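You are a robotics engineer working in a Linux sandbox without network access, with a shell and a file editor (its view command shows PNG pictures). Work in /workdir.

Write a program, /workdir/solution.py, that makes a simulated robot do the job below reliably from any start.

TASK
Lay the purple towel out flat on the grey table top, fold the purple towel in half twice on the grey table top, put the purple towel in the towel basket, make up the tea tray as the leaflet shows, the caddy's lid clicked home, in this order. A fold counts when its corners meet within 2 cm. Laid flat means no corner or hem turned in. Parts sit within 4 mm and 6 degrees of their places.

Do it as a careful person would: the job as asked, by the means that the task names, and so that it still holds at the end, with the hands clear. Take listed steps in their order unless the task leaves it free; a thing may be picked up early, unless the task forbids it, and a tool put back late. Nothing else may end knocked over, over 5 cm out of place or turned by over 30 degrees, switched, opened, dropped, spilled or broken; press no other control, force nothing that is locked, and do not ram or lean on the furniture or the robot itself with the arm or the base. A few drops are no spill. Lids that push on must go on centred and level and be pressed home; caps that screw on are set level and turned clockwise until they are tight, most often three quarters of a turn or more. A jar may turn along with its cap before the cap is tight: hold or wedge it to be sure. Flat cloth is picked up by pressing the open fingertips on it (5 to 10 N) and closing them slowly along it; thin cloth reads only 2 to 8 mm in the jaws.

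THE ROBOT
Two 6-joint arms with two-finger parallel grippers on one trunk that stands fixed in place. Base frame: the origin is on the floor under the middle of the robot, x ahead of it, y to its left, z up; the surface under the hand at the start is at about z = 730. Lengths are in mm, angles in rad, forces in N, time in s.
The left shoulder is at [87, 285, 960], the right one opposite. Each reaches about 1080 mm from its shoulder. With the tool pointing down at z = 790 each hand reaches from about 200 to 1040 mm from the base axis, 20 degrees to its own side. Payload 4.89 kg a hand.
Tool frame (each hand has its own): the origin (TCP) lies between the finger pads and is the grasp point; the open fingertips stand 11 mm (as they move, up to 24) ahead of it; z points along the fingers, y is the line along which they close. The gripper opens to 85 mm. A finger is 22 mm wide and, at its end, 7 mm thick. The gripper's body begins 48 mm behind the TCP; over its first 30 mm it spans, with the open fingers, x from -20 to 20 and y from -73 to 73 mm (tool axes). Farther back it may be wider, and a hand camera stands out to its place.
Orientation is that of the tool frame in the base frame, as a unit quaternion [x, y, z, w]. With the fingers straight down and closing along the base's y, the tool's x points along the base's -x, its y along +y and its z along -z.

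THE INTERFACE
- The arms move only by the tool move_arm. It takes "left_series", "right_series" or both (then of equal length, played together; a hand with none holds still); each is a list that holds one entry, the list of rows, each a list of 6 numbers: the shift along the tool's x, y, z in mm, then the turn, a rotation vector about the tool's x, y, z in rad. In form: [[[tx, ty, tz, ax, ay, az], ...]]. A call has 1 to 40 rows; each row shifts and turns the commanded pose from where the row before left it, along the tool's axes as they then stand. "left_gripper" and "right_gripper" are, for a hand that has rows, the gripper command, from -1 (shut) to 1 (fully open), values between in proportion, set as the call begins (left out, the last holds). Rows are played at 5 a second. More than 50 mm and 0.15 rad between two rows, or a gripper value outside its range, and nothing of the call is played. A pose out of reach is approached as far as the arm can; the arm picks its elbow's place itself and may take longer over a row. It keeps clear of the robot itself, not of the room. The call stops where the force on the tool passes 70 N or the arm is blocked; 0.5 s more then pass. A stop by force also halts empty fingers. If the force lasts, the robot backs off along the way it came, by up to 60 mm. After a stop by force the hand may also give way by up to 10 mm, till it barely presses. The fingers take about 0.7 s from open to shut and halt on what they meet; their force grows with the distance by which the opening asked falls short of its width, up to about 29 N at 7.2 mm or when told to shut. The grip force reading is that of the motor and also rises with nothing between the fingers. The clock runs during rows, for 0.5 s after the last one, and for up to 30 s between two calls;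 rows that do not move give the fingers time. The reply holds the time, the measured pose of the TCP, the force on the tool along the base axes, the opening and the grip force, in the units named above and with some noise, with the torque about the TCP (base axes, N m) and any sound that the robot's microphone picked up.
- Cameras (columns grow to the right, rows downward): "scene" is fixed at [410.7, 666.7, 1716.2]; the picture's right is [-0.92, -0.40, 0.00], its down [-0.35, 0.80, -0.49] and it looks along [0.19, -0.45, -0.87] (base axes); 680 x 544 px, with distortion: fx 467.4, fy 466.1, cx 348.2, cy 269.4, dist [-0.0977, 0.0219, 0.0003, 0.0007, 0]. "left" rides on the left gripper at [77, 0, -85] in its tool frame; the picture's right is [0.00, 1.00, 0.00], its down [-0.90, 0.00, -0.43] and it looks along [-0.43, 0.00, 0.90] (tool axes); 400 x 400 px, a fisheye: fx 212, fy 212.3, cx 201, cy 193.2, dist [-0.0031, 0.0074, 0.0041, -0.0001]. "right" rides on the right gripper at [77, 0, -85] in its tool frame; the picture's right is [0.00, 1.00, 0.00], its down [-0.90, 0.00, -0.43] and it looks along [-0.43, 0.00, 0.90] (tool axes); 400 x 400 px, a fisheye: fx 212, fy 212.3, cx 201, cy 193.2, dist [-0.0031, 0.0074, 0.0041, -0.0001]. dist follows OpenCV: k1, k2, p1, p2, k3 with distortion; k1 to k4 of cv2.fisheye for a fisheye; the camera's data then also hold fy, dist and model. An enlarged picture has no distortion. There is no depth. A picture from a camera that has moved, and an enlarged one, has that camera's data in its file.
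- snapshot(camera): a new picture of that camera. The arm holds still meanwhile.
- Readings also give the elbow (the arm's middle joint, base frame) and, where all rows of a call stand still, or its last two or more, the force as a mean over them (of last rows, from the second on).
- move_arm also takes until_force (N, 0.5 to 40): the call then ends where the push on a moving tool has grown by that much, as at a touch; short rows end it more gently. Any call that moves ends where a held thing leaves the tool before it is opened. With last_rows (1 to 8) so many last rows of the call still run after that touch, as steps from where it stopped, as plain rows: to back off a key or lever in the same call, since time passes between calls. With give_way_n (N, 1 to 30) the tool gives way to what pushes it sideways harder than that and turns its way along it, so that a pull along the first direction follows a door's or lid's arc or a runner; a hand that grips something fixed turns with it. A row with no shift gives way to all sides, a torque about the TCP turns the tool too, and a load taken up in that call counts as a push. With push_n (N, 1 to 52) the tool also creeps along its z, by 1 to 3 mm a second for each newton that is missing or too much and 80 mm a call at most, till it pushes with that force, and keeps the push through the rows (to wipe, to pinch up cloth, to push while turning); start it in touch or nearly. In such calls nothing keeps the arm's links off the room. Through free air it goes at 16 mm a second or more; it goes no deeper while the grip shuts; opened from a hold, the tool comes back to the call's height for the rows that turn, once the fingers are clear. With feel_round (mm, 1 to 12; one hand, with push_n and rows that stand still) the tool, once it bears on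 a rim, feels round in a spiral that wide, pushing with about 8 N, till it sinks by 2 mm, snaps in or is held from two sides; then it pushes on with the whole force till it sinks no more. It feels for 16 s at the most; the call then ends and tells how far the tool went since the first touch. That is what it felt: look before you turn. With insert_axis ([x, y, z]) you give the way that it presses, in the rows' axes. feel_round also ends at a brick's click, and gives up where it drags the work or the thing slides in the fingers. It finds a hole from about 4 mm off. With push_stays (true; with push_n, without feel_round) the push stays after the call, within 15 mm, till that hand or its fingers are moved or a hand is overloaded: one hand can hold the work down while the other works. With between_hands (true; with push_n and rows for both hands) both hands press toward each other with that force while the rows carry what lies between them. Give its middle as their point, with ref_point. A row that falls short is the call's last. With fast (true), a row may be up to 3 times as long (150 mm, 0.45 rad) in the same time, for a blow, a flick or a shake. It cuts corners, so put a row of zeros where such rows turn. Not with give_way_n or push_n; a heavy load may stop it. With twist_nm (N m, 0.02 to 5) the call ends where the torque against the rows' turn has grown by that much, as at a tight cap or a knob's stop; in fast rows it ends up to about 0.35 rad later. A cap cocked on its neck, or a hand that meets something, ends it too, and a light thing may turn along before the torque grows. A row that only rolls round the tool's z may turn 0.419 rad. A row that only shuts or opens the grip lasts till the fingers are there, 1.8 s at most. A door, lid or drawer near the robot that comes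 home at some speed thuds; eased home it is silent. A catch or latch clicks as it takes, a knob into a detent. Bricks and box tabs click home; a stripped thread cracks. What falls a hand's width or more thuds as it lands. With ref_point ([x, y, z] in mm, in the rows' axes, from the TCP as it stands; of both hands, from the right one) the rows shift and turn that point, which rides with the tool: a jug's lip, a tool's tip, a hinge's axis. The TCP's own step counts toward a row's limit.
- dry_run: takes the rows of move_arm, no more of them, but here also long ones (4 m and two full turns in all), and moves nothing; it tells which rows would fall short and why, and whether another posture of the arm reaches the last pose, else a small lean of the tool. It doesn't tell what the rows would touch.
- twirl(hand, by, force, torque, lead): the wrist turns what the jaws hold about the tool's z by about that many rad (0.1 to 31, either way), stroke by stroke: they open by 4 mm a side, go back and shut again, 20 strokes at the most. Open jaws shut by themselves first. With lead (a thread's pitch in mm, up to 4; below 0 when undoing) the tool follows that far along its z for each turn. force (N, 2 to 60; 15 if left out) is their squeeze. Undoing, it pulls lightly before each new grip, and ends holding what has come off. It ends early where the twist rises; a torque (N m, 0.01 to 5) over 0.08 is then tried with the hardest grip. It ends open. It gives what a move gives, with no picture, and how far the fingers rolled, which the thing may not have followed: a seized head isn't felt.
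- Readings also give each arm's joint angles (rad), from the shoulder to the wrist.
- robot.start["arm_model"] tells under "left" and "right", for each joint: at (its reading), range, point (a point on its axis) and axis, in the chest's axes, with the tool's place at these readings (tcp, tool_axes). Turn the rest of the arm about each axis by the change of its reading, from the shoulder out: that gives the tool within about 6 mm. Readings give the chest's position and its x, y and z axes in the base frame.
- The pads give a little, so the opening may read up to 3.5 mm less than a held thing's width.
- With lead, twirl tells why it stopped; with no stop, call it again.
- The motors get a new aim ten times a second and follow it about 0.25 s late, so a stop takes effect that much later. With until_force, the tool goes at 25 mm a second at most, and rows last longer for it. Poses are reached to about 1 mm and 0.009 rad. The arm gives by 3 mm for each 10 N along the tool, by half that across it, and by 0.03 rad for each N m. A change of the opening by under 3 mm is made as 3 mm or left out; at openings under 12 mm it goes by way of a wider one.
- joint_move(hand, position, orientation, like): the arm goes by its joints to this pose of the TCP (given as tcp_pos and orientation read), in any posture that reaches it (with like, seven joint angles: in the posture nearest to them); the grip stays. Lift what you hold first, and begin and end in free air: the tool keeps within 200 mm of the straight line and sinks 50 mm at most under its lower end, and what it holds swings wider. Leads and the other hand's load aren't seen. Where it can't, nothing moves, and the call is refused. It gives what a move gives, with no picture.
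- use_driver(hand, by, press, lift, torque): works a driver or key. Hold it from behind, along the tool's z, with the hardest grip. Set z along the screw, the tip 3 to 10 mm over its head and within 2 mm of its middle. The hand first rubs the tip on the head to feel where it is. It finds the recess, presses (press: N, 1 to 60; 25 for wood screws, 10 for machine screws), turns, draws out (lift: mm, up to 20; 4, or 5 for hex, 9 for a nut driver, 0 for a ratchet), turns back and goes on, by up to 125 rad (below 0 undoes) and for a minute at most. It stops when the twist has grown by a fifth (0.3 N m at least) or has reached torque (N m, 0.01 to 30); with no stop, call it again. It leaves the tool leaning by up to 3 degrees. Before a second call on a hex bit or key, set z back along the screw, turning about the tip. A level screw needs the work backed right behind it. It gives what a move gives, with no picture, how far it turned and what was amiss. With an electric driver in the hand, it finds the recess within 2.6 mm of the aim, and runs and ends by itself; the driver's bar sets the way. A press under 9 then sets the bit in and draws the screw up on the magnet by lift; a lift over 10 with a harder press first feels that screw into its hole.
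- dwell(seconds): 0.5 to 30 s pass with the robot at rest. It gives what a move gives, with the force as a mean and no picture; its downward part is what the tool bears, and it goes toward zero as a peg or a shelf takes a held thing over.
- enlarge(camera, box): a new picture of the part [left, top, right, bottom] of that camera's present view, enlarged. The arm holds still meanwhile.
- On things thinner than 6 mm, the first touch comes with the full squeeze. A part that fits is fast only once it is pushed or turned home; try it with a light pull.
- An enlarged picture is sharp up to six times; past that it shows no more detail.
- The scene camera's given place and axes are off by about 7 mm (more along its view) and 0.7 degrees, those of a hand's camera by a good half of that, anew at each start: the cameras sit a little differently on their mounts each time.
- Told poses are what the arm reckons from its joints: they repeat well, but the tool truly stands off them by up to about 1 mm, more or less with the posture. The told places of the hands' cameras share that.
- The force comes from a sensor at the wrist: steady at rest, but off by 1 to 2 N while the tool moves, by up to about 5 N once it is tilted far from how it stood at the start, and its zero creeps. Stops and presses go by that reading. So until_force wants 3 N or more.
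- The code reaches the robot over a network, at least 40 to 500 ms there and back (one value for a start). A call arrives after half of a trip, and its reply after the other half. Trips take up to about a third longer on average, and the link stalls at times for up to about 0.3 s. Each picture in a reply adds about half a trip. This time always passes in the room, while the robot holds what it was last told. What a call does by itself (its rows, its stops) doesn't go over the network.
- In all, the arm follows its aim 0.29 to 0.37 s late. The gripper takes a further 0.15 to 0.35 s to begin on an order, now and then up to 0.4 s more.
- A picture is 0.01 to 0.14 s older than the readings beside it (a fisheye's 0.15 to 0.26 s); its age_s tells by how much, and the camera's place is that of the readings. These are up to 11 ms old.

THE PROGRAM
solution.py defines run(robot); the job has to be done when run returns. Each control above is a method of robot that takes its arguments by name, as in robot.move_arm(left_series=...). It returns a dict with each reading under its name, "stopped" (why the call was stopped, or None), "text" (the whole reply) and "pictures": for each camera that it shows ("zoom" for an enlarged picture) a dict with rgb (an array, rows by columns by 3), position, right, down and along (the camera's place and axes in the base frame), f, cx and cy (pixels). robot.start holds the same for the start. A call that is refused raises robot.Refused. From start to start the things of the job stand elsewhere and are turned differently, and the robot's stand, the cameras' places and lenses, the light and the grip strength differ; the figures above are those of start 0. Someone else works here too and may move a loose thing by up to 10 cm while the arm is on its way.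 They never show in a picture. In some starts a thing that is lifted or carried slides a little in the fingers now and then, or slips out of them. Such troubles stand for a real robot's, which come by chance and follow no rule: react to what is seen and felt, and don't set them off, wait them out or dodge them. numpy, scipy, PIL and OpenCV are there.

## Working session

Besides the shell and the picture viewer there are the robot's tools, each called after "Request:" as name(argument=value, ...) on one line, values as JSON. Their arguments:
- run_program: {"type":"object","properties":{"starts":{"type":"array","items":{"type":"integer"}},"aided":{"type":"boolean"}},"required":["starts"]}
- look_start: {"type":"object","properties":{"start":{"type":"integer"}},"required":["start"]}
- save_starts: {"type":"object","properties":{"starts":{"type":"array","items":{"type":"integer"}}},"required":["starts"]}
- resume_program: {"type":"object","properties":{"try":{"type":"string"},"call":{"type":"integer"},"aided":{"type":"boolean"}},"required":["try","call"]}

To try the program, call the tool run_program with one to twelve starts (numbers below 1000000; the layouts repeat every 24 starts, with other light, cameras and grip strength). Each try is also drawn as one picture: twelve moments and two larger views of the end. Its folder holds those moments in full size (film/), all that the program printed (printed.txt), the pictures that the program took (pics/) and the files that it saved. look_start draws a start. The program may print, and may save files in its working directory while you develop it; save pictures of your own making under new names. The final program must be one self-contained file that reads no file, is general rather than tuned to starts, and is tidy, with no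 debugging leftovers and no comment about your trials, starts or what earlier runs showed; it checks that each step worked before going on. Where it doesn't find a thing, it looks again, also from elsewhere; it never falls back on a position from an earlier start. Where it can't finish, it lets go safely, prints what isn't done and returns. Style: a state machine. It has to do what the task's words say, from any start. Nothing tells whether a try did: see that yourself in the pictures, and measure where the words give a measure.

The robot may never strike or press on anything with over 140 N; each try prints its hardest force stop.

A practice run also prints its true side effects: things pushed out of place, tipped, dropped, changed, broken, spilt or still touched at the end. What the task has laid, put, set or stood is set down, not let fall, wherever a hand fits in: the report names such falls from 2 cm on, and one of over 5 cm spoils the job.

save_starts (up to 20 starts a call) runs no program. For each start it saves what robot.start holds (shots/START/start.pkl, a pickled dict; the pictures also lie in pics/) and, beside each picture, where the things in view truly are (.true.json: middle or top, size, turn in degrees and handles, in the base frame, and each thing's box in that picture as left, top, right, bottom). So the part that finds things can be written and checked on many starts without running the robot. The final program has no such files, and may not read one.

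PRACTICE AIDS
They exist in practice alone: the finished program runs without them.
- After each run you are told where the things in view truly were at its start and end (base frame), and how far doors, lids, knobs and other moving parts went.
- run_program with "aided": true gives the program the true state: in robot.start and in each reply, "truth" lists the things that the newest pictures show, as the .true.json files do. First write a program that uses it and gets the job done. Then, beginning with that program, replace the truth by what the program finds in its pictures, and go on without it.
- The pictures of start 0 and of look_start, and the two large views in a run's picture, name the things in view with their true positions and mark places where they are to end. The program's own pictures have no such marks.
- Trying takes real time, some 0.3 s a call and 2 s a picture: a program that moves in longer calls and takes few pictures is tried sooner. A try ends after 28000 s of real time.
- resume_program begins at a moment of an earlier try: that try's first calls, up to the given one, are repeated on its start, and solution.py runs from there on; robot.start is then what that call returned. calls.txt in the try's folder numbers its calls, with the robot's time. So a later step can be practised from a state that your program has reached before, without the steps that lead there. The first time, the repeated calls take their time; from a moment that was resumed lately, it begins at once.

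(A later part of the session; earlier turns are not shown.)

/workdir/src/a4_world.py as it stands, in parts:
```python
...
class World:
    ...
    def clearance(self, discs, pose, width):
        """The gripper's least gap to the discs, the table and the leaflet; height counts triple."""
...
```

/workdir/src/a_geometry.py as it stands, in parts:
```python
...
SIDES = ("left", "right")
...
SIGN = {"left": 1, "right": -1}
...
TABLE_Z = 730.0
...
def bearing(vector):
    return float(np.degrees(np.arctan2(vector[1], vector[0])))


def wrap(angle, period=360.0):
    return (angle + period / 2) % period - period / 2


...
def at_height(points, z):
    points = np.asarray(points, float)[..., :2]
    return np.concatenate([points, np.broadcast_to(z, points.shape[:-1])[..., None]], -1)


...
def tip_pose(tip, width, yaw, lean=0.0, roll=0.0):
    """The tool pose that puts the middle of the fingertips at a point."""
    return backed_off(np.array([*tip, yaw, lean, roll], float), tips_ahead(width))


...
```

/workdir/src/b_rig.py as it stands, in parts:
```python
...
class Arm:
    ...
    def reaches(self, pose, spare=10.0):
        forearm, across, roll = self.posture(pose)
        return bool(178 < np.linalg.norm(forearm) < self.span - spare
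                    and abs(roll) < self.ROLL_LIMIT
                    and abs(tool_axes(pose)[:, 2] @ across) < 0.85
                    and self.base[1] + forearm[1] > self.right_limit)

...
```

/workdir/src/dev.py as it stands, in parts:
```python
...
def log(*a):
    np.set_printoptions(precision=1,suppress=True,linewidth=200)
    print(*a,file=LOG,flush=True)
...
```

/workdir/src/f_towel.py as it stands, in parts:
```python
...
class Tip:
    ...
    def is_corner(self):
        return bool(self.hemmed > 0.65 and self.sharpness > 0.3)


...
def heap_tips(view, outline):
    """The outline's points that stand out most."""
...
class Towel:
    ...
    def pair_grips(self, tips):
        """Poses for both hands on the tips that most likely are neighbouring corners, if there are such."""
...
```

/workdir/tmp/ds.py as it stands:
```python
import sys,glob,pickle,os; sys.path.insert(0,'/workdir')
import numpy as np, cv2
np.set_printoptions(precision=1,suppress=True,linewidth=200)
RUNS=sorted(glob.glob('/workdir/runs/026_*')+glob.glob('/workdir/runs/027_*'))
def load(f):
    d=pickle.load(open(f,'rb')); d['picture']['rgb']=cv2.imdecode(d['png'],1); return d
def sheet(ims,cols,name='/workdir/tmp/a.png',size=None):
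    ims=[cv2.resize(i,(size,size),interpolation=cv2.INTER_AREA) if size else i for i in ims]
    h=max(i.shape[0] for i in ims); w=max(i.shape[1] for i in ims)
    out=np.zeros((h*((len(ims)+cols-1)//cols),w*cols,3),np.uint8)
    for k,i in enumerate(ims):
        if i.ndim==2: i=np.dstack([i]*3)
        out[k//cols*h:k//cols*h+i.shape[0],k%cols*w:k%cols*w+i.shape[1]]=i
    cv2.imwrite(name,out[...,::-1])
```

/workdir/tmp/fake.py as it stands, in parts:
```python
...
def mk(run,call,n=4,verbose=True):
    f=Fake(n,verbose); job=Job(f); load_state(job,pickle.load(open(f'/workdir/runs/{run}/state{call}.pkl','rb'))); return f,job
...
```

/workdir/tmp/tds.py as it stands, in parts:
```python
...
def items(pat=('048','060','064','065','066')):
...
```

```bash
cd /workdir; cat src/g_job.py; cat src/dev.py; cat exp/full.py; cat mk.sh; cat tmp/pg.py; cat tmp/smoke.py; cat tmp/smoke2.py
```

```text
# ----------------------------------------------------------------------- job

class Job:
    """The state machine: each state does one step, checks it and names the next state."""

    MOST_VISITS = {"survey": 16, "make_room": 40, "spread": 30, "turn_pad": 6, "assemble": 45, "recover": 30}

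    def __init__(self, robot):
        self.rig, self.world = Rig(robot), World()
        self.surveyor = Surveyor(self.rig, self.world)
        self.planner = Planner(self.rig, self.world)
        self.mover = Mover(self.rig, self.world)
        self.towel = Towel(self.rig, self.world)
        self.failures = (Trouble, robot.Refused, ArithmeticError, LookupError, ValueError, cv2.error)
        self.corners = None
        self.tray_home = None
        self.stowed = False

    def run(self, state="survey"):
        visits = Counter()
        while state:
            visits[state] += 1
            if visits[state] > self.MOST_VISITS.get(state, 60):
                print(f"Giving up: too many tries at '{state}'.")
                break
            STATE(self, state)
            try:
                state = getattr(self, state)()
            except Replan as reason:
                print(f"Planning anew: {reason}.")
            except self.failures as reason:
                print(f"Trouble in '{state}': {reason}.")
                NOTE("TROUBLE", state, reason, TRACE(reason))
                state = "recover"
        self.finish()

    # States

    def survey(self):
        missing = self.surveyor.survey()
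        NOTE("missing", missing)
        if self.stowed:
            return "return_tray"
        if "towel" in missing:
            raise Trouble("the towel was not found")
        return "make_room"

    def make_room(self):
        """Clear the folding place, one part at a time, and slide the tray aside if need be."""
        world, towel = self.world, self.towel
        towel.look(towel.middle())
        towel.zone, shift = self.choose_folding_place()
        NOTE("zone", towel.zone, shift)

        hand = towel.landing()[-1]

        def gap(points):
            return np.min([box_gap(points, towel.zone, 0, np.full(2, TOWEL_SIDE / 2)) - 48,
                           -depth_inside(world.towel, points[:, :2]) - 35, self.tray_lane(points, shift),
                           segment_gap(points, hand, backed_off(hand, 150)) - 50], 0)

        self.clear(gap)
        if shift:
            self.surveyor.measure_tray()
            if self.tray_home is None:
                self.tray_home = world.tray
            self.mover.slide_tray(shift)
            self.surveyor.measure_tray()
        return self.judge_towel(towel.middle())

    def judge_towel(self, centre):
        """Look at the towel and name the state that it needs next."""
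        self.towel.look(centre)
        self.corners = self.towel.corners()
        tidy = self.corners is not None and self.towel.tidy(self.corners)
        if forced := JUDGED(self, tidy):
            return forced
        if not tidy:
            return "spread"
        if self.towel.in_basket():
            self.stowed = True
            return "return_tray"
        if self.towel.folds < 2:
            return ("fold_first", "fold_second")[self.towel.folds]
        inward = self.towel.open_corner(self.corners)[1]
        return "stow" if abs(bearing(inward) - Towel.PAD_BEARING) < 20 else "turn_pad"

    def spread(self):
        return self.judge_towel(self.towel.spread())

    def fold_first(self):
        self.towel.fold_first(self.corners)
        return self.judge_towel(self.corners.T @ [3, 3, 1, 1] / 8)

    def fold_second(self):
        self.towel.fold_second(self.corners)
        return self.judge_towel(self.corners.T @ [3, 1, 1, 3] / 8)

    def turn_pad(self):
        return self.judge_towel(self.towel.turn_pad(self.corners))

    def stow(self):
        self.world.basket = self.surveyor.measure("basket", self.world.basket)
        self.towel.stow(self.corners)
        return self.judge_towel(self.world.basket[:2])

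    def return_tray(self):
        world = self.world
        self.surveyor.measure_tray()
        if self.tray_home is not None:
            shift = self.tray_home[1] - world.tray[1]
            if abs(shift) > 12:
                self.clear(lambda points: self.tray_lane(points, shift))
                self.mover.slide_tray(shift)
                return "return_tray"
            self.tray_home = None
        return "assemble"

    def assemble(self):
        """Make one move toward the leaflet's next step."""
        world, planner = self.world, self.planner
        step = next((step for step in LEAFLET if not world.seated(step)), None)
        if step is None:
            return "inspect"
        seat = world.seat(step)
        parts = sorted((part for part in world.loose_parts() if upright(part.kind) == step.kind),
                       key=lambda part: distance(part.place, seat))
        if not parts:
            raise Trouble(f"the {step.kind} was not found")
        self.clear(lambda points: box_gap(points, world.tray, world.tray[3], TRAY_HALF - 12))
        move = first(planner.to_seat(part, seat) for part in parts)
        if move and move.part.kind in LYING:
            NOTE("stand up", move.part.kind, move.part.place, move.side, move.grasp.at(move.part.place))
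            self.mover.stand_up(move)
            return "assemble"
        if move:
            NOTE("seat", move.part.kind, move.part.place, move.side, move.grasp.at(move.part.place), move.target)
            self.mover.seat(move, step)
            move.part.step = step
            self.surveyor.measure_tray()
            self.surveyor.check_seat(move.part)
            return "assemble"
        move = first(planner.to_spot(part, seat=seat) for part in parts) or first(map(planner.away_from, parts))
        if move is None:
            raise Trouble(f"the {step.kind} cannot be reached")
        NOTE("relay", move.part.kind, move.part.place, move.side, move.grasp.at(move.part.place), move.target)
        self.mover.park(move)
        return "assemble"

    def inspect(self):
        """A last look at the finished tray."""
        if not all(map(self.world.seated, LEAFLET)):
            return "assemble"
        self.surveyor.measure_tray()
        for part in self.world.top_parts():
            self.surveyor.check_seat(part)
        return None

    def recover(self):
        """Put down whatever is held and take the hands out, so that the table can be read anew."""
        for step in (self.towel.lay_down, self.mover.put_back, self.rig.withdraw):
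            try:
                step()
            except self.failures as reason:
                print(f"Trouble while recovering: {reason}.")
        self.towel.holders, self.mover.holding = [], None
        return "survey"

    def finish(self):
        self.recover()
        try:
            self.rig.rest(*SIDES)
        except self.failures as reason:
            print(f"The hands did not reach their rest: {reason}.")
        undone = ["the towel"] * (not self.stowed) + [step.kind for step in LEAFLET if not self.world.seated(step)]
        print("Not done: " + ", ".join(undone) + "." if undone else "The job is done.")

    # Helpers

    def choose_folding_place(self):
        """Where the towel will lie flat, and how far the tray has to make room for it."""
        world, half = self.world, np.full(2, TOWEL_SIDE / 2)
        x = world.front + Towel.NEAR_HEM + half[0]
        tray, basket = wall_discs(world.tray, TRAY_HALF, 20), wall_discs(world.basket, BASKET_HALF, 28)
        away = np.sign(world.tray[1] - world.basket[1])
        choices = []
        for shift, y in product(away * np.arange(0, 200, 10), np.arange(world.right + 200, world.left - 200, 5)):
            zone = np.array([x, y])
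            spare = min(box_gap(tray[:, :2] + [0, shift], zone, 0, half).min() - 22,
                        box_gap(basket, zone, 0, half).min() - 42)
            if spare > -12 and all(self.rig.arms[side].reaches(np.array([x + half[0], y + sign * half[1], 760, 0, 0, 0]))
                                  for side, sign in zip(SIDES, (1, -1))):
                crowd = sum(box_gap(part.place, zone, 0, half) < 78 for part in world.loose_parts())
                choices.append((100 * (shift != 0) + abs(shift) + 12 * crowd - 3 * min(spare, 12) - 10 * min(spare, 0), y, shift))
        if not choices:
            raise Trouble("there is no room to spread the towel")
        _, y, shift = min(choices)
        return np.array([x, y]), shift

    def tray_lane(self, points, shift):
        """How far points are from what the tray and the hand need to slide by a shift."""
        tray = self.world.tray
        if not shift:
            return anywhere(points)
        gaps = [box_gap(points, tray[:2] + [0, shift * share], tray[3], TRAY_HALF) - 12 for share in (0.5, 1)]
        hand = tray[:2] + [0, shift + np.sign(shift) * 120]
        return np.min([*gaps, np.linalg.norm(points[:, :2] - hand, axis=1) - 60], 0)

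    def clear(self, gap):
        """Park the loose parts that reach into a region, given by the distance from it."""
        for _ in range(len(LEAFLET) + 1):
            in_the_way = [part for part in self.world.loose_parts() if (gap(part.discs()) < part.discs()[:, 2]).any()]
            if not in_the_way:
                return
            in_the_way.sort(key=lambda part: -part.place[1])
            move = first(plan(part, lambda points: gap(points) - 8)
                         for plan in (self.planner.to_spot, self.planner.away_from) for part in in_the_way)
            if move is None:
                break
            NOTE("park", move.part.kind, move.part.place, move.side, move.grasp.at(move.part.place), move.target)
            self.mover.park(move)
        raise Trouble(f"the {in_the_way[0].kind} cannot be moved out of the way")


def run(robot):
    Job(robot).run()
# ======================= DEV ONLY =======================
import json, os, pickle, time, sys
def start_no():
    try: return int(os.getcwd().split('start')[-1])
    except Exception: return 0
LOG=open('log.txt','a') if 'runs' in os.getcwd() else sys.stdout
def log(*a):
    np.set_printoptions(precision=1,suppress=True,linewidth=200)
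    print(*a,file=LOG,flush=True)
class Spy:
    """wraps robot: logs calls, keeps truth"""
    def __init__(s,robot):
        s.robot=robot; s.start=robot.start; s.Refused=robot.Refused; s.truth={}; s.n=s.n0=0; s.note(robot.start); s.t0=time.time()
    def note(s,r):
        L=r.get('truth') or []
        for n in {t['name'] for t in L}:
            new=[t for t in L if t['name']==n]
            if n=='celadon cup' and len(new)==1 and n in s.truth:
                old=sorted(s.truth[n],key=lambda t:distance(t['centre'],new[0]['centre']))
                if len(old)==2: new=new+old[1:]
                elif distance(old[0]['centre'],new[0]['centre'])>50: new=new+old
            s.truth[n]=new
    def __getattr__(s,name):
        f=getattr(s.robot,name)
        def g(**k):
            r=f(**k); s.n+=1; s.note(r); s.last=r
            if name=='move_arm':
                for h in SIDES:
                    if h+'_series' in k:
                        p=pose_from(r[h+'_tcp_pos'],Rotation.from_quat(r[h+'_orientation']).as_matrix())
                        log(f"   #{s.n} {r['clock']} {h[0]} {np.round(p,1).tolist()} F{r[h+'_contact_force']} w{r[h+'_grip_width']} g{r[h+'_grip_force']} j{r[h+'_joint angles'][6]*57.3:.0f}",{a:b for a,b in k.items() if not a.endswith(('series','gripper'))} or '',(r['stopped'] or '')[:90],[l[:300] for l in r['text'].split('\n') if l.split(':')[0] not in r] or '')
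            else: log(f'   #{s.n} {name} {k}')
            return r
        return g
def keep(name,view,**extra):
    with open(name+'.pkl','wb') as f: pickle.dump(dict(picture={k:v for k,v in view.picture.items() if k!='rgb'},png=cv2.imencode('.png',view.rgb)[1],**extra),f)
def NOTE(*a): log('  *',*[round(float(x),2) if isinstance(x,(float,np.floating)) else x for x in a])
NAMES={'teapot':'clay teapot','strainer':'tea strainer','teapot lid':'clay teapot lid','caddy':'copper caddy','inner lid':'inner caddy lid','outer lid':'outer caddy lid','cup':'celadon cup','sweet':'wrapped sweet','tray':'lacquer tea tray','basket':'towel basket'}
def true_place(spy,kind,near):
    L=spy.truth.get(NAMES[upright(kind)])
    if not L: return None
    t=min(L,key=lambda t:distance(t['centre'],near)); c=np.array(t['centre'][:2],float)
    if kind=='teapot': c-=turned([-10,-21.5],t['yaw'])
    return np.array([*c,t['foot_top_z'][0],t['yaw'],t['tilt']])
KN=[0]
def KEEP(view,outline): KN[0]+=1; keep(f'towel{KN[0]}',view,outline=outline,grey=view.grey,position=view.position,axes=view.axes)
TUNES={}
def TUNE(k,v): return TUNES.get(k,v)
def towel_truth(spy,label):
    t=spy.truth['purple towel'][0]; k=np.array(t['own_corners']); log('TOWEL',label,k.astype(int).tolist(),t['lies_open'],t['top_z']); return k
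def world_errors(spy,world):
    for kind,p in [('tray',world.tray),('basket',world.basket)]+[(q.kind,q.place) for q in world.parts]:
        t=true_place(spy,kind,p)
        if t is not None: log('  err',kind,p,t[:2]-p[:2],round(wrap(t[3]-p[3],90 if kind=='basket' else 360),1) if kind in('tray','basket','teapot','sweet') else '')
def dump_state(job,name='state.pkl'):
    w=job.world; d={k:v for k,v in vars(w).items() if k!='parts'}
    d['parts']=[(p.kind,p.place,None if p.step is None else [i for i,s in enumerate(LEAFLET) if s is p.step][0]) for p in w.parts]
    pickle.dump((d,job.rig.mounts,job.rig.greys,job.towel.zone,job.tray_home,job.towel.folds,job.stowed,job.corners,[job.towel.loose_corner]),open(name,'wb'))
def load_state(job,state):
    d,job.rig.mounts,job.rig.greys,job.towel.zone,job.tray_home,job.towel.folds,job.stowed,job.corners=state[:8]; job.towel.loose_corner=state[8][0] if len(state)>8 and state[8] and state[8][0] is not None else np.zeros(2)
    vars(job.world).update(d); job.world.parts=[Part(k,np.array(p),None if i is None else LEAFLET[i]) for k,p,i in d['parts']]
    job.rig.arms['right'].right_limit=job.world.right+30; job.surveyor.calibrated=set(SIDES)

SPY=[None]
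def spread_of(k): return max(distance(a,b) for a in k for b in k)
def STATE(job,state):
    spy=SPY[0]
    if spy.n-spy.n0>TUNE('calls',750): raise RuntimeError('dev call limit')
    log(f'=== {state} call {spy.n} real {time.time()-spy.t0:.0f}')
    if job.world.tray is not None:
        try: dump_state(job,f'state{spy.n}.pkl')
        except Exception as e: log('dump',e)
def JUDGED(job,tidy):
    spy=SPY[0]
    if 'purple towel' in spy.truth:
        t=spy.truth['purple towel'][0]; k=np.array(t['own_corners'])
        log('TOWEL folds',job.towel.folds,'ok' if tidy else 'BAD','spread %.0f'%spread_of(k),k.astype(int).tolist(),t['lies_open'],t['top_z'])
    if tidy and job.towel.folds==TUNE('undo',-1):
        TUNES['undo']=-1; log('UNDO'); return 'spread'
    if tidy and not job.towel.folds and job.towel.spreads<TUNE('respread',0): return 'spread'
    if not tidy and TUNE('skip',0) and (job.towel.spreads>=TUNE('skip',0) or job.towel.overhang()<40):
        log('SKIP towel'); job.stowed=True; return 'return_tray'
def KEEP_PART(view,part,seat,found):
    KN[0]+=1; spy=SPY[0]; t=true_place(spy,part.kind,seat); tt=true_place(spy,'tray',seat)
    keep(f'part{KN[0]}',view,kind=part.kind,seat=seat,found=found,true=t,grey=view.grey,position=view.position,axes=view.axes)
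    if t is not None and tt is not None:
        s=local_point(tt[:4],(*part.step.seat,0)); log('PART',part.kind,'true off',t[:2]-s[:2],'z',t[2],'yaw',round(wrap(t[3]-tt[3]),1),'tilt',t[4],'tray err',tt[:2]-SPY[1].world.tray[:2])
def resumed(robot):
    spy=Spy(robot); spy.n=spy.n0=CALL0
    pics={h:spy.snapshot(camera=h)['pictures'][h] for h in SIDES}
    r=spy.move_arm(left_series=[[[0.]*6]],right_series=[[[0.]*6]])
    spy.start={**r,'pictures':pics,'arm_model':MODEL}
    job=Job(spy); SPY[:]=[spy,job]; load_state(job,SAVED); return spy,job
def dev_run(robot,at=None):
    import traceback
    if at: spy,job=resumed(robot)
    else: spy=Spy(robot); job=Job(spy); SPY[:]=[spy,job]
    job.MOST_VISITS={**job.MOST_VISITS,'survey':TUNE('surveys',5)}
    if TUNE('only','')=='tray': job.stowed=True
    if TUNE('only','')=='towel': job.return_tray=lambda: None
    try: job.run(*([at] if at else []))
    except Exception: log(traceback.format_exc()); print(traceback.format_exc())
    log('real',time.time()-spy.t0)
def KEEP_FAIL(view,kind,place):
    KN[0]+=1; keep(f'fail{KN[0]}',view,kind=kind,place=place,grey=view.grey,position=view.position,axes=view.axes); log('saved fail',KN[0])
def TRUE_OFF(kind,expected,pose):
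    t=true_place(SPY[0],kind,expected)
    return '' if t is None else ('true',turned(t[:3]-expected[:3],-pose[3]),'tilt',t[4])

def shot(spy,side,name,target=None,radius=60):
    rig=SPY[1].rig
    v=rig.picture(side,np.array(target,float),radius); cv2.imwrite(name+'.png',np.ascontiguousarray(v.rgb[...,::-1])); return v
def rel(spy,label):
    t=spy.truth['purple towel'][0]; k=np.array(t['own_corners'])
    log('CORNERS',label,'spread %.0f'%spread_of(k),k[0].astype(int).tolist(),(k[1:]-k[0]).astype(int).tolist(),t['lies_open'],t['top_z'],'mid',t['centre']); return k
def peek(spy,label):
    spy.snapshot(camera='scene'); return rel(spy,label)
def watch(side,target,az,dist,elev):
    rig=SPY[1].rig
    cam=np.array(target,float)-dist*np.array([*(heading(az)*np.cos(np.radians(elev))),-np.sin(np.radians(elev))])
    pose=np.array([*cam,az,90-elev-25.5,0]); pose=shifted(pose,-tool_axes(pose)@CAMERA_ON_TOOL)
    log('watch',pose,rig.arms[side].reaches(pose)); rig.travel({side:pose},grip=85,wait=3)
def TRACE(e):
    import traceback
    return '' if isinstance(e,Trouble) else 'UNEXPECTED '+traceback.format_exc()

def FLIP_SLIP(towel,arcs):
    if TUNE('slip_fold',0)==towel.folds+1:
        TUNES['slip_fold']=0; rig=towel.rig; log('FORCED SLIP')
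        rig.move({s:a[1:TUNE('slip_at',6)] for s,a in arcs.items()}); s=TUNE('slip_side','right'); rig.grip([s],25); rig.grip([s],0); raise Slip('forced')
def run(robot):
    TUNES.update(surveys=5,skip=4,calls=800)
    dev_run(robot)
#!/bin/bash
# dev build: core modules + dev + experiment
cd /workdir; cat $(ls src/[a-z]*_*.py | LC_ALL=C sort -t_ -k1,1) src/dev.py "$@" > solution.py; python3 -c "import solution"
from tds import *
from fake import *
ims=[]; good=0; n=0
for it in items(('060','064','065','066')):
    if it['folds'] or it['ok']: continue
    run=it['f'].split('/')[3]; st=sorted(int(re.findall(r'\d+',f)[-1]) for f in glob.glob(f'/workdir/runs/{run}/state*.pkl'))
    calls=[int(l.split()[3]) for l in open(f'/workdir/runs/{run}/log.txt') if l.startswith('=== spread')]
    if not calls: continue
    f,job=mk(run,calls[0],4,False); T=job.towel; T.view=it['v']; job.world.towel=o=it['o']; T.spreads=it['n']; k=it['k']; v=it['v']
    tips=heap_tips(v,o); g=T.pair_grips(tips) or T.single_grip(tips)
    d=[round(np.linalg.norm(k[:,:2]-p[:2],axis=1).min()) for p in g.values()]
    if not it['n']:
        old=[l for l in open(f'/workdir/runs/{run}/log.txt').read().split('=== spread')[1].split('\n') if ' w46' in l][:2]
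        print(it['name'],d,[p[:2].round().tolist() for p in g.values()],[l.split('[')[1].split(',')[:2] for l in old]); continue
    if run[:3] not in sys.argv[1:]: continue
    c=(o.min(0)+o.max(0))/2; size=250; half=215; a=np.linspace(half,-half,size)
    im=np.clip(v.sample(v.rgb,at_height(np.stack(np.meshgrid(a,a,indexing='ij'),-1)+c,735.))*170/np.exp(v.grey[1]),0,255).astype(np.uint8)
    px=lambda p:tuple(int(x) for x in ((half-(p[:2]-c))*size/2/half)[::-1])
    for p in k: cv2.circle(im,px(p),3,(255,0,0))
    for s,p in g.items(): cv2.putText(im,s[0].upper(),(px(p)[0]-5,px(p)[1]+5),0,0.55,(255,255,0),2)
    cv2.putText(im,it['name'],(2,12),0,0.4,(0,0,0)); ims.append(im)
sheet(ims[:36],6)
from fake import *
class Stop(BaseException): pass
f=Fake(4,False); f.enlarge=lambda **k: (_ for _ in ()).throw(Stop())
try: solution.run(f)
except Stop: print('reached first picture')
f,job=mk('040_start64',151,16,True); print('spread'); print(job.towel.spread())
f,job=mk('048_start85',160,4,True); print('spread flat'); job.towel.pinch_tips(job.towel.tip_grips()); f.w=2; job.towel.pinch_tips(job.towel.tip_grips())
f,job=mk('048_start92',157,4,False); job.towel.fold_first(job.corners)
f,job=mk('048_start92',169,4,False); job.towel.fold_second(job.corners)
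f,job=mk('048_start92',197,4,False); job.towel.turn_pad(job.corners); job.towel.stow(job.corners); print('ok')
from fake import *
import time
# planning for lying cups and missed parts
f,job=mk('060_start143',134 if os.path.exists('/workdir/runs/060_start143/state134.pkl') else max(int(x.split('state')[-1][:-4]) for x in glob.glob('/workdir/runs/060_start143/state*.pkl')),23 if os.path.exists('/workdir/shots/23') else 4,False)
w=job.world; print(w.front,w.tray,[(p.kind,p.place[:2].round().tolist()) for p in w.parts])
for place in ([888,13,730,267],[888,13,730,90],[888,13,730,0],[888,13,730,180],[1000,-20,730,90]):
    p=Part('lying cup',np.array(place,float)); w.parts.append(p); seat=w.seat(LEAFLET[6]); t=time.time()
    m=job.planner.to_seat(p,seat); print(place,'direct',m and (m.side,m.grasp.at(p.place),m.grasp.stood_up(p.kind).at(p.place),m.grasp.opening))
    if not m: m=job.planner.to_spot(p,seat=seat); print('   relay',m and (m.side,m.grasp.at(p.place),m.target))
    print('   %.1f s'%(time.time()-t)); w.parts.remove(p)
for p in w.parts:
    t=time.time(); m=job.planner.to_spot(p); print(p.kind,m and (m.side,m.grasp.opening,m.target),'%.1f'%(time.time()-t))
```

```bash
cd /workdir; cat src/a_geometry.py src/b_rig.py
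```

```text
"""Fold the purple towel into its basket, then make up the tea tray.

Lengths are in mm and angles in degrees, in the robot's base frame. A tool pose
is [x, y, z, yaw, lean, roll]: with all angles zero the fingers point straight
down and close along y. Lean tips them toward the yawed x, roll toward the yawed y.
"""
from collections import Counter
from dataclasses import dataclass, replace
from itertools import product

import cv2
import numpy as np
from scipy.optimize import least_squares
from scipy.spatial.transform import Rotation

SIDES = ("left", "right")
OTHER = {"left": "right", "right": "left"}
SIGN = {"left": 1, "right": -1}
UP = np.array([0.0, 0.0, 1.0])
TOOL_DOWN = np.diag([-1.0, 1.0, -1.0])
CAMERA_ON_TOOL = np.array([77.0, 0.0, -85.0])
FULL_OPEN = 85.0
TABLE_Z = 730.0
TABLE_LENGTH = 1360.0
TABLE_MARGIN = 10.0


class Trouble(Exception):
    """A step did not work and has to be tried afresh."""


class Slip(Trouble):
    """The hand felt something leave its fingers."""


class Replan(Trouble):
    """A step has to be planned anew, but what is known of the table still holds."""


# ---------------------------------------------------------------- geometry

def unit(vector):
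    vector = np.asarray(vector, float)
    return vector / max(np.linalg.norm(vector), 1e-9)


def distance(a, b):
    return float(np.linalg.norm(np.asarray(a, float)[:2] - np.asarray(b, float)[:2]))


def heading(angle):
    angle = np.radians(angle)
    return np.stack([np.cos(angle), np.sin(angle)], -1)


def bearing(vector):
    return float(np.degrees(np.arctan2(vector[1], vector[0])))


def wrap(angle, period=360.0):
    return (angle + period / 2) % period - period / 2


def turned(points, angle):
    """Points (x, y or x, y, z) turned about the vertical."""
    points = np.array(points, float)
    cos, sin = heading(angle)
    points[..., :2] = points[..., :2] @ np.array([[cos, sin], [-sin, cos]])
    return points


def at_height(points, z):
    points = np.asarray(points, float)[..., :2]
    return np.concatenate([points, np.broadcast_to(z, points.shape[:-1])[..., None]], -1)


def segment_gap(points, a, b):
    """Distance of points from the line segment a-b, in plan."""
    offsets = np.asarray(points, float)[..., :2] - a[:2]
    along = b[:2] - a[:2]
    share = np.clip(offsets @ along / max(along @ along, 1e-9), 0, 1)
    return np.linalg.norm(offsets - share[..., None] * along, axis=-1)


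def box_gap(points, centre, yaw, half):
    """Distance of points from a rectangle, in plan; negative inside."""
    excess = np.abs(turned(np.asarray(points, float)[..., :2] - centre[:2], -yaw)) - half
    return np.linalg.norm(np.maximum(excess, 0), axis=-1) + np.minimum(excess.max(-1), 0)


def rotation(vector):
    return cv2.Rodrigues(np.array(vector, float))[0]


def tool_axes(pose):
    yaw, lean, roll = np.radians(pose[3:])
    return rotation([0, 0, yaw]) @ rotation([roll, -lean, 0]) @ TOOL_DOWN


def pose_from(position, axes):
    fingers = axes[:, 2]
    tilt = unit(fingers[:2]) * np.arccos(np.clip(-fingers[2], -1, 1))
    upright = rotation([-tilt[1], tilt[0], 0]) @ axes @ TOOL_DOWN
    yaw = bearing(upright[:2, 0])
    return np.array([*position, yaw, *np.degrees(turned(tilt, -yaw))])


def shifted(pose, shift):
    return np.concatenate([pose[:3] + shift, pose[3:]])


def with_height(pose, z):
    return shifted(pose, UP * (z - pose[2]))


def backed_off(pose, length):
    return shifted(pose, -length * tool_axes(pose)[:, 2])


def carried(pose, start, end):
    """A pose moved along with a thing that goes from one place (x, y, z, yaw) to another."""
    turn = end[3] - start[3]
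    return np.array([*(end[:3] + turned(pose[:3] - start[:3], turn)), pose[3] + turn, *pose[4:]])


def local_point(place, offset):
    """A point given in a thing's own frame, in the base frame."""
    return place[:3] + turned(offset, place[3])


def tips_ahead(width):
    """How far the fingertips stand ahead of the TCP at an opening."""
    return float(np.interp(width, [0, 20, 40, 60, 85], [24, 23.5, 21.5, 18, 11]))


def tip_pose(tip, width, yaw, lean=0.0, roll=0.0):
    """The tool pose that puts the middle of the fingertips at a point."""
    return backed_off(np.array([*tip, yaw, lean, roll], float), tips_ahead(width))


def gripper_points(width):
    """Points on the gripper's hull, in tool axes."""
    half, tip = width / 2, tips_ahead(width)
    rows = [(11, half + 1, tip), (11, half + 7, tip), (8, half + 14, tip - 6),
            (11, half + 7, tip - 20), (8, half + 14, tip - 22), (13, half + 14, tip - 40),
            (15, half + 33, tip - 45), (15, (half + 105) / 2, tip - 68), (15, 71, tip - 88),
            (20, 20, -48), (38, 20, -100), (20, 38, -100), (45, 20, -170), (20, 45, -170)]
    points = [(sx * x, sy * y, z) for x, y, z in rows for sx in (-1, 0, 1) for sy in (-1, 1)]
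    camera = [(63, -93), (85, -82), (100, -110), (-31, -83), (-57, -83)]
    return np.array(points + [(x, y, z) for x, z in camera for y in (-19, 0, 19)], float)


# -------------------------------------------------------------------- robot

class Arm:
    """What one arm can reach without changing its posture."""

    ROLL_LIMIT = 166.0

    def __init__(self, side, start):
        model = start["arm_model"][side]
        point, axis = np.array(model["point"]), np.array(model["axis"])
        across = axis[1]

        def in_plane(vector):
            return np.linalg.norm(vector - across * (vector @ across))

        self.base = point[0] + start["chest position"]
        self.offset = (point[5] - point[0]) @ across
        self.span = in_plane(point[3] - point[1]) + in_plane(point[4] - point[3])
        self.wrist_link = abs((point[6] - point[5]) @ axis[5])
        self.hand_length = abs((model["tcp"] - point[5]) @ axis[6])
        self.right_limit = -520.0

    def posture(self, pose):
        """The forearm's far end, the normal of the arm's plane and the wrist's roll."""
        axes = tool_axes(pose)
        wrist = pose[:3] - self.hand_length * axes[:, 2] - self.base
        sine = np.clip(self.offset / np.hypot(*wrist[:2]), -1, 1)
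        across = at_height(heading(bearing(wrist) - np.degrees(np.arcsin(sine)) + 90), 0.0)
        outward = unit(np.cross(axes[:, 2], across))
        roll = np.degrees(np.arctan2(-axes[:, 1] @ outward, -axes[:, 0] @ outward))
        return wrist - self.wrist_link * outward - self.offset * across, across, roll

    def reaches(self, pose, spare=10.0):
        forearm, across, roll = self.posture(pose)
        return bool(178 < np.linalg.norm(forearm) < self.span - spare
                    and abs(roll) < self.ROLL_LIMIT
                    and abs(tool_axes(pose)[:, 2] @ across) < 0.85
                    and self.base[1] + forearm[1] > self.right_limit)

    def within(self, pose):
        """The pose, drawn in toward the shoulder as far as the arm is too short for it."""
        inward = at_height(unit(self.base[:2] - pose[:2]), 0.0)
        while np.linalg.norm(self.posture(pose)[0]) > self.span - 6 and distance(pose, self.base) > 400:
            pose = shifted(pose, inward * 3)
        return pose

    def unwound(self, pose):
        """The same pose, its yaw counted the way the wrist gets there."""
        _, across, roll = self.posture(pose)
        natural = bearing(across) - 90 + roll
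        pose = np.array(pose, float)
        pose[3] = natural + wrap(pose[3] - natural)
        return pose


class Rig:
    """Moves, grips and pictures, in poses of the base frame."""

    SAFE_Z = 885.0
    VIEW_BIAS = 5.0

    def __init__(self, robot):
        self.robot = robot
        self.reading = robot.start
        self.snaps = 0
        self.arms = {side: Arm(side, robot.start) for side in SIDES}
        self.lenses = {side: robot.start["pictures"][side] for side in SIDES}
        self.mounts = {side: np.zeros(6) for side in SIDES}
        self.greys = {side: None for side in SIDES}
        self.rest_poses = {"left": np.array([370.0, 520, 1020, 0, 0, 0]),
                           "right": np.array([370.0, -380, 1020, 0, 0, 0])}
        self.camera_axes = {side: tool_axes(self.pose(side)).T @ View(self.lenses[side]).axes
                            for side in SIDES}
        # Rows start from the commanded pose, which the measured one misses by a little.
        self.aims = {side: self.pose(side) for side in SIDES}

    def pose(self, side):
        axes = Rotation.from_quat(self.reading[side + "_orientation"]).as_matrix()
        return self.arms[side].unwound(pose_from(self.reading[side + "_tcp_pos"], axes))

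    def width(self, side):
        return self.reading[side + "_grip_width"]

    def squeeze(self, side):
        return self.reading[side + "_grip_force"]

    def force(self, side):
        return np.array(self.reading[side + "_contact_force"])

    def move(self, paths, speed=220.0, grip=None, wait=0, **options):
        """Lead each hand through its poses, in step. True if a touch ended the move."""
        paths = {side: [self.arms[side].within(pose) for pose in poses] for side, poses in paths.items()}
        for _ in range(2):
            if self._play(paths, speed, grip, wait, options):
                return True
            paths = {side: poses[-1:] for side, poses in paths.items()
                     if poses and np.linalg.norm(self.pose(side)[:3] - poses[-1][:3]) > 20}
            if not paths or "push_n" in options:
                return False
            NOTE("ASTRAY", {side: (self.pose(side), poses[-1]) for side, poses in paths.items()})
        raise Trouble(f"the {min(paths)} hand fell short of its goal")

    def _play(self, paths, speed, grip, wait, options):
        tracks = {side: [self.aims[side]] for side in paths}
        for goals in zip(*paths.values()):
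            legs = {side: self.arms[side].unwound(goal) - tracks[side][-1]
                    for side, goal in zip(paths, goals)}
            count = max(max(np.linalg.norm(leg[:3]) * 5 / speed,
                            (abs(leg[3]) + np.linalg.norm(leg[4:])) / 8, 1)
                        for leg in legs.values())
            count = int(np.ceil(count))
            for side, leg in legs.items():
                origin = tracks[side][-1]
                tracks[side] += [origin + leg * (i + 1) / count for i in range(count)]
        series = {side: self._rows(track) + [[0.0] * 6] * wait for side, track in tracks.items()}
        for first in range(0, len(next(iter(series.values()))), 40):
            call = dict(options)
            for side, rows in series.items():
                call[side + "_series"] = [rows[first:first + 40]]
                if grip is not None:
                    call[side + "_gripper"] = float(np.clip(2 * grip / FULL_OPEN - 1, -1, 1))
            self.reading = self.robot.move_arm(**call)
            self.snaps += "heard: snap" in self.reading["text"]
            stopped = self.reading["stopped"]
            for side, track in tracks.items():
                aim, pose = track[min(first + 40, len(track) - 1)], self.pose(side)
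                astray = np.linalg.norm(pose - aim) > 4 or stopped or "push_n" in options
                self.aims[side] = pose if astray else aim
            if stopped and ("feel_round" in options and "it sank" in stopped
                            or "until_force" in options and "as was asked" in stopped):
                return True
            if stopped:
                raise (Slip if "left the tool" in stopped else Trouble)(stopped)
        return False

    @staticmethod
    def _rows(track):
        rows = []
        for here, there in zip(track, track[1:]):
            axes = tool_axes(here)
            turn = Rotation.from_matrix(axes.T @ tool_axes(there)).as_rotvec()
            rows.append([float(v) for v in (*(axes.T @ (there[:3] - here[:3])), *turn)])
        return rows

    def go(self, side, *poses, **options):
        return self.move({side: list(poses)}, **options)

    def grip(self, sides, width, wait=3, **options):
        self.move({side: [] for side in sides}, grip=width, wait=wait, **options)

    def travel(self, goals, **options):
        """Take empty hands to poses, passing over everything on the table."""
        paths = {}
        for side, goal in goals.items():
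            here = self.pose(side)
            paths[side] = [with_height(here, max(here[2], self.SAFE_Z)),
                           with_height(goal, max(goal[2], self.SAFE_Z)), goal]
        self.move(paths, **options)

    def rest(self, *sides):
        away = {side: self.rest_poses[side] for side in sides
                if np.linalg.norm(self.pose(side)[:3] - self.rest_poses[side][:3]) > 30}
        if away:
            self.travel(away)

    def withdraw(self):
        """Ease the fingers of a low hand open and draw it out upward."""
        for side in SIDES:
            pose = self.pose(side)
            if pose[2] < self.SAFE_Z - 5:
                self.grip([side], self.width(side) + 12)
                pose = backed_off(pose, 25)
                self.go(side, pose, with_height(pose, self.SAFE_Z + 25), speed=100)

    def make_way(self, side, *poses):
        """Send the other hand to its rest if it is near where this one is going."""
        other = self.pose(OTHER[side])
        if min(SIGN[side] * (pose[1] - other[1]) for pose in (self.pose(side), *poses)) < 420:
            self.rest(OTHER[side])

    def view_pose(self, side, target, height, offset=(0.0, 0.0)):
        """A pose whose camera looks on a point from as nearly above as the arm allows."""
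        arm = self.arms[side]
        inward = np.sign(self.rest_poses[side][1] * 0.5 - target[1])
        steps = [(back, aside) for back in range(0, 440, 30) for aside in range(0, 330, 40)]
        for back, aside in sorted(steps, key=lambda step: np.hypot(*step)):
            aside *= inward
            camera = np.array([target[0] - back + offset[0], target[1] + aside + offset[1],
                               TABLE_Z + height])
            lean, roll = np.degrees(np.arctan2(target[:2] - camera[:2], height))
            pose = np.array([*camera, 0, lean - self.VIEW_BIAS, roll / 2])
            pose = shifted(pose, -tool_axes(pose) @ CAMERA_ON_TOOL)
            if arm.reaches(pose):
                return pose
        raise Trouble("no place to look from")

    def picture(self, side, target, radius):
        """An enlarged picture of what lies within a radius of a point."""
        pose = self.pose(side)
        axes = tool_axes(pose)
        lens = View(self.lenses[side])
        lens.position, lens.axes = pose[:3] + axes @ CAMERA_ON_TOOL, axes @ self.camera_axes[side]
        middle = lens.project(target)
        size = lens.rgb.shape[0]
        half = lens.focal[0] * np.arctan(radius / np.linalg.norm(target - lens.position))
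        half = int(np.clip(half, size / 12, size / 3))
        left, top = (int(v) for v in np.clip(middle - half, 0, size - 2 * half))
        reply = self.robot.enlarge(camera=side, box=[left, top, left + 2 * half, top + 2 * half])
        return self.view(side, reply["pictures"]["zoom"])

    def view(self, side, picture):
        return View(picture, self.mounts[side], self.greys[side])

    def nearer(self, point):
        return min(SIDES, key=lambda side: distance(self.arms[side].base, point))

    def look(self, side, target, radius, height, offset=(0.0, 0.0)):
        target = at_height(target, TABLE_Z + 15)
        pose = self.view_pose(side, target, height, offset)
        self.make_way(side, pose)
        self.travel({side: pose}, grip=FULL_OPEN, wait=2)
        return self.picture(side, target, radius)
```

```bash
cd /workdir; cat tmp/tds.py tmp/fake.py tmp/fs.py tmp/tl.sh; nproc
```

```text
"""dataset of towel pictures with the true corners"""
from ds import *
from solution import *
import re
def items(pat=('048','060','064','065','066')):
    for r in sorted(sum((glob.glob(f'/workdir/runs/{p}_*') for p in pat),[])):
        fs=sorted(glob.glob(r+'/towel*.pkl'),key=lambda s:int(re.findall(r'\d+',s)[-1])); seq=[]; n=0
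        for l in open(r+'/log.txt'):
            if l.startswith('=== make_room'): seq.append(None)
            if l.startswith('=== spread'): n+=1
            m=re.match(r'TOWEL folds (\d) (\w+) spread \d+ (\[\[.*?\]\]) ([\d.]+)',l)
            if m: seq.append((int(m[1]),m[2]=='ok',np.array(eval(m[3]),float)+0.5*np.sign(eval(m[3])),float(m[4]),n))
        if len(seq)!=len(fs): continue
        for f,s in zip(fs,seq):
            if s:
                d=load(f); v=View(d['picture'],grey=d['grey']); v.position,v.axes=d['position'],d['axes']
                yield dict(f=f,name=f.split('start')[-1].replace('/towel',':')[:-4],v=v,o=d['outline'],folds=s[0],ok=s[1],k=s[2],share=s[3],n=s[4])
if __name__=='__main__':
    A=[];B=[]
    for it in items():
        if it['folds']==0 and it['ok']:
            c=rectangle_corners(it['o'],12); k=it['k']; k=k[[np.linalg.norm(k[:,:2]-p,axis=1).argmin() for p in c]]
            tips=[]
            for p in c:
                s=it['o']@unit(p-c.mean(0)); tips.append(it['o'][s>s.max()-1.5].mean(0))
            A.append((c-k[:,:2]).ravel()); B.append((np.array(tips)-k[:,:2]).ravel()); print(it['name'],A[-1],B[-1],k[:,2]-730)
    for X in (np.array(A),np.array(B)):
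        print(X.mean(0),X.std(0)); D=np.hstack([X[:,6:8]-X[:,0:2],X[:,4:6]-X[:,2:4]]); print('   far-near',D.mean(0),D.std(0))
from ds import *
from solution import *
import solution, time
class Fake:
    Refused=RuntimeError
    def __init__(s,n=4,verbose=True):
        s.start=pickle.load(open(f'/workdir/shots/{n}/start.pkl','rb')); s.r={k:v for k,v in s.start.items() if k!='pictures'}; s.r['text']=''; s.r['stopped']=None; s.verbose=verbose; s.w=5
    def move_arm(s,**k):
        for h in SIDES:
            if h+'_series' in k:
                p=np.array(s.r[h+'_tcp_pos'],float); R=Rotation.from_quat(s.r[h+'_orientation'])
                for row in k[h+'_series'][0]:
                    assert np.linalg.norm(row[:3])<=50 and np.linalg.norm(row[3:])<=0.15,row
                    p=p+R.apply(row[:3]); R=R*Rotation.from_rotvec(row[3:])
                s.r[h+'_tcp_pos']=p; s.r[h+'_orientation']=R.as_quat()
                if h+'_gripper' in k: s.r[h+'_grip_width']=max(s.w,(k[h+'_gripper']+1)*42.5)
                if s.verbose: print('  ',h[0],pose_from(p,R.as_matrix()),len(k[h+'_series'][0]),round(s.r[h+'_grip_width']),{a:b for a,b in k.items() if not a.endswith(('series','gripper'))})
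        return dict(s.r)
def mk(run,call,n=4,verbose=True):
    f=Fake(n,verbose); job=Job(f); load_state(job,pickle.load(open(f'/workdir/runs/{run}/state{call}.pkl','rb'))); return f,job
if __name__=='__main__':
    for V in (dict(splay=45),dict(hem=True,splay=45,press=0)):
        solution.TUNES.clear(); solution.TUNES.update(V)
        f,job=mk('040_start64',151,16); print('spread',V); job.towel.spread()
    f,job=mk('040_start64',179,16); print('fold2'); job.towel.fold_second(job.corners)
    f,job=mk('040_start64',199,16); T=job.towel; T.last_held=[job.corners[0]]; print('turn'); g=T.turn_pad(job.corners)
    k=g+turned(job.corners-job.corners.mean(0),55); print('stow'); T.stow(k)
"""corner statistics per stage, in the pad's frame"""
import re,glob,sys,numpy as np
np.set_printoptions(precision=0,suppress=True,linewidth=200)
def turned(p,a): c,s=np.cos(np.radians(a)),np.sin(np.radians(a)); return p@np.array([[c,s],[-s,c]])
def ang(v): return np.degrees(np.arctan2(v[1],v[0]))
rows={}
for d in sorted(sum((glob.glob('/workdir/runs/'+p) for p in sys.argv[1:]),[])):
    L=open(d+'/log.txt').read().split('\n'); state=None; order=None; sil=None
    for l in L:
        if l.startswith('==='): state=l.split()[1]
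        m=re.match(r'  \* tidy\? \d (\[\[.*?\]\])',l)
        if m: sil=np.array(eval(m[1]))
        m=re.match(r'TOWEL folds (\d) (\w+) spread \d+ (\[\[.*?\]\])',l)
        if not m: continue
        k=np.array(eval(m[3]),float); f=int(m[1])
        if f==0:
            if m[2]=='ok':
                order=[np.argmax(k[:,:2]@v) for v in ((-1,1),(-1,-1),(1,-1),(1,1))]; k0=k[order]; rot=ang(k0[0]-k0[1])-90
                print(d[-11:],'flat rot %.0f'%rot,'sides',np.linalg.norm(k0-np.roll(k0,-1,0),axis=1))
            continue
        if order is None: continue
        k=k[order]
        if f==1:
            r=[turned(k[3,:2]-k[0,:2],-rot),turned(k[2,:2]-k[1,:2],-rot)]
            print('     ',state,m[2],'FL-NL',r[0],'FR-NR',r[1],'max %.0f'%max(map(np.linalg.norm,r))); rows.setdefault(state,[]).append(np.ravel(r))
        else:
            if sil is not None:
                c=min(sil,key=lambda p:np.linalg.norm(p-k[:,:2].mean(0))); a=ang(sil.mean(0)-c)+45
            r=turned(k[[3,2,1],:2]-k[0,:2],-a); sp=max(np.linalg.norm(p[:2]-q[:2]) for p in k for q in k)
            print('     ',state,m[2],'FL',r[0],'FR',r[1],'NR',r[2],'spread %.0f'%sp,'z',k[[0,3,2,1],2]-730); rows.setdefault(state,[]).append(np.ravel(r))
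for s,r in rows.items(): print(s,len(r),'mean',np.mean(r,0),'sd',np.std(r,0))
for d in "$@"; do echo "--- $d"; grep -v "^   #" /workdir/runs/$d/log.txt | grep -E "TOWEL|pinched|tightened|TROUBLE|=== (stroke|stow|rec)|SKIP|UNDO|UNEXP" | sed -e 's/np.float64//g; s/, 73[0-9]\]/]/g' | cut -c1-150; done
2
```

```bash
cd /workdir/tmp; cat > why.py <<'E'
from tds import *
from fake import *
for it in items(('066',)):
    if it['name'] not in sys.argv[1:]: continue
    run=it['f'].split('/')[3]
    calls=[int(l.split()[3]) for l in open(f'/workdir/runs/{run}/log.txt') if l.startswith('=== spread')]
    f,job=mk(run,calls[0],4,False); T=job.towel; T.view=it['v']; job.world.towel=o=it['o']; T.spreads=it['n']; k=it['k']; v=it['v']; w=job.world
    tips=heap_tips(v,o); print(it['name'],'front',w.front,'zone',T.zone,'true',k.round().tolist(),'mid',o.mean(0))
    discs=w.discs(without='towel')
    for t in tips:
        s=''
        for side in SIDES:
            pose = tip_pose(at_height(t.point - t.outward * 26, TABLE_Z + 6), 46, wrap(bearing(t.outward) - 90 * SIGN[side]))
            s+=f' | {side} yaw {pose[3]:.0f} reach {job.rig.arms[side].reaches(pose)} clr {w.clearance(discs,pose,46):.0f}'
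        print('  ',t.point.round(),'sharp %.2f hem %.2f'%(t.sharpness,t.hemmed),t.is_corner(),s)
    print('  ->',T.pair_grips(tips))
E
python3 why.py 199:14 199:15 202:4 201:8 202:9 202:10 202:11
```

```text
199:14 front 544.0 zone [736. -37.] true [[830.0, -156.0, 734.0], [880.0, 98.0, 734.0], [566.0, 112.0, 734.0], [558.0, -206.0, 736.0]] mid [711.6 -45.9]
   [ 559. -206.] sharp 0.47 hem 1.00 True  | left yaw 135 reach False clr 18 | right yaw -45 reach True clr 18
   [564. 110.] sharp 0.44 hem 1.00 True  | left yaw 44 reach True clr 18 | right yaw -136 reach False clr 18
   [880.  95.] sharp 0.41 hem 1.00 True  | left yaw -55 reach True clr 18 | right yaw 125 reach False clr 18
   [ 872. -162.] sharp 0.25 hem 0.03 False  | left yaw -111 reach False clr 18 | right yaw 69 reach True clr 18
   [ 810. -211.] sharp 0.17 hem 0.00 False  | left yaw -161 reach False clr 18 | right yaw 19 reach True clr 18
  -> None
199:15 front 544.0 zone [736. -37.] true [[832.0, -178.0, 734.0], [882.0, 100.0, 734.0], [570.0, 86.0, 734.0], [580.0, -128.0, 740.0]] mid [730.  -38.3]
   [570.  88.] sharp 0.45 hem 1.00 True  | left yaw 42 reach True clr 18 | right yaw -138 reach False clr 18
   [ 582. -178.] sharp 0.43 hem 0.00 False  | left yaw 138 reach False clr 18 | right yaw -42 reach True clr 18
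   [880.  98.] sharp 0.38 hem 1.00 True  | left yaw -47 reach True clr 18 | right yaw 133 reach False clr 18
   [ 868. -175.] sharp 0.29 hem 0.00 False  | left yaw -152 reach False clr 18 | right yaw 28 reach True clr 18
  -> None
201:8 front 482.0 zone [674.  79.] true [[786.0, -84.0, 742.0], [538.0, 92.0, 734.0], [800.0, 234.0, 738.0], [570.0, 48.0, 734.0]] mid [693.8  77.6]
   [797. 232.] sharp 0.57 hem 0.10 False  | left yaw -63 reach True clr 18 | right yaw 117 reach False clr 18
   [788. -82.] sharp 0.47 hem 0.53 False  | left yaw -152 reach True clr 18 | right yaw 28 reach True clr 18
   [536.  91.] sharp 0.46 hem 1.00 True  | left yaw 80 reach True clr 18 | right yaw -100 reach True clr 18
   [752. 235.] sharp 0.24 hem 0.70 False  | left yaw 18 reach True clr 18 | right yaw -162 reach False clr 18
   [774. 193.] sharp 0.19 hem 0.33 False  | left yaw -137 reach True clr 18 | right yaw 43 reach False clr 18
   [790. -35.] sharp 0.17 hem 0.20 False  | left yaw -57 reach True clr 18 | right yaw 123 reach True clr 18
  -> None
202:4 front 540.0 zone [732.  28.] true [[470.0, 150.0, 616.0], [532.0, -82.0, 574.0], [676.0, -110.0, 738.0], [692.0, 200.0, 736.0]] mid [606.7  48.7]
   [504. 136.] sharp 0.44 hem 0.00 False  | left yaw 110 reach True clr 18 | right yaw -70 reach True clr 18
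   [ 674. -108.] sharp 0.42 hem 1.00 True  | left yaw -142 reach True clr 18 | right yaw 38 reach True clr 18
   [691. 201.] sharp 0.40 hem 0.57 False  | left yaw -37 reach True clr -3 | right yaw 143 reach True clr -3
   [524. -98.] sharp 0.39 hem 0.00 False  | left yaw 125 reach True clr 18 | right yaw -55 reach True clr 18
   [526. 186.] sharp 0.38 hem 0.13 False  | left yaw 30 reach True clr 18 | right yaw -150 reach False clr 18
   [704. 157.] sharp 0.11 hem 0.33 False  | left yaw -85 reach True clr 18 | right yaw 95 reach True clr 18
  -> None
202:9 front 540.0 zone [732.  28.] true [[488.0, -66.0, 732.0], [650.0, 158.0, 734.0], [896.0, 64.0, 752.0], [614.0, -2.0, 756.0]] mid [690.5  23.3]
   [902.  64.] sharp 0.74 hem 0.00 False  | left yaw -43 reach True clr 18 | right yaw 137 reach False clr 18
   [489. -64.] sharp 0.46 hem 0.43 False  | left yaw 96 reach True clr 18 | right yaw -84 reach True clr 18
   [651. 157.] sharp 0.44 hem 0.97 True  | left yaw 18 reach True clr 18 | right yaw -162 reach True clr 18
   [885.  22.] sharp 0.30 hem 0.00 False  | left yaw -122 reach True clr 18 | right yaw 58 reach False clr 18
   [531. -80.] sharp 0.17 hem 0.43 False  | left yaw -169 reach True clr 18 | right yaw 11 reach True clr 18
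  -> None
202:10 front 540.0 zone [732.  28.] true [[482.0, -28.0, 672.0], [614.0, 154.0, 734.0], [890.0, 28.0, 744.0], [592.0, -10.0, 756.0]] mid [677.7  31.2]
   [892.  25.] sharp 0.73 hem 0.20 False  | left yaw -86 reach True clr 18 | right yaw 94 reach False clr 18
   [615. 152.] sharp 0.45 hem 1.00 True  | left yaw 12 reach True clr 18 | right yaw -168 reach True clr 18
   [502. -42.] sharp 0.39 hem 0.03 False  | left yaw 110 reach True clr 18 | right yaw -70 reach True clr 18
   [848.   6.] sharp 0.21 hem 0.13 False  | left yaw -164 reach True clr 18 | right yaw 16 reach True clr 18
   [512.  40.] sharp 0.16 hem 0.03 False  | left yaw 73 reach True clr 18 | right yaw -107 reach True clr 18
   [836.  49.] sharp 0.12 hem 0.57 False  | left yaw -22 reach True clr 18 | right yaw 158 reach True clr 18
  -> None
202:11 front 540.0 zone [732.  28.] true [[486.0, -32.0, 670.0], [606.0, 148.0, 734.0], [884.0, 34.0, 744.0], [588.0, -10.0, 756.0]] mid [676.4  28.7]
   [888.  30.] sharp 0.69 hem 0.00 False  | left yaw -79 reach True clr 18 | right yaw 101 reach False clr 18
   [608. 148.] sharp 0.43 hem 0.97 True  | left yaw 17 reach True clr 18 | right yaw -163 reach True clr 18
   [512. -59.] sharp 0.43 hem 0.10 False  | left yaw 135 reach False clr 18 | right yaw -45 reach True clr 18
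   [846.   6.] sharp 0.23 hem 0.00 False  | left yaw -161 reach True clr 18 | right yaw 19 reach True clr 18
   [507.  26.] sharp 0.19 hem 0.17 False  | left yaw 84 reach True clr 18 | right yaw -96 reach True clr 18
   [836.  50.] sharp 0.13 hem 0.53 False  | left yaw -24 reach True clr 18 | right yaw 156 reach True clr 18
  -> None
```

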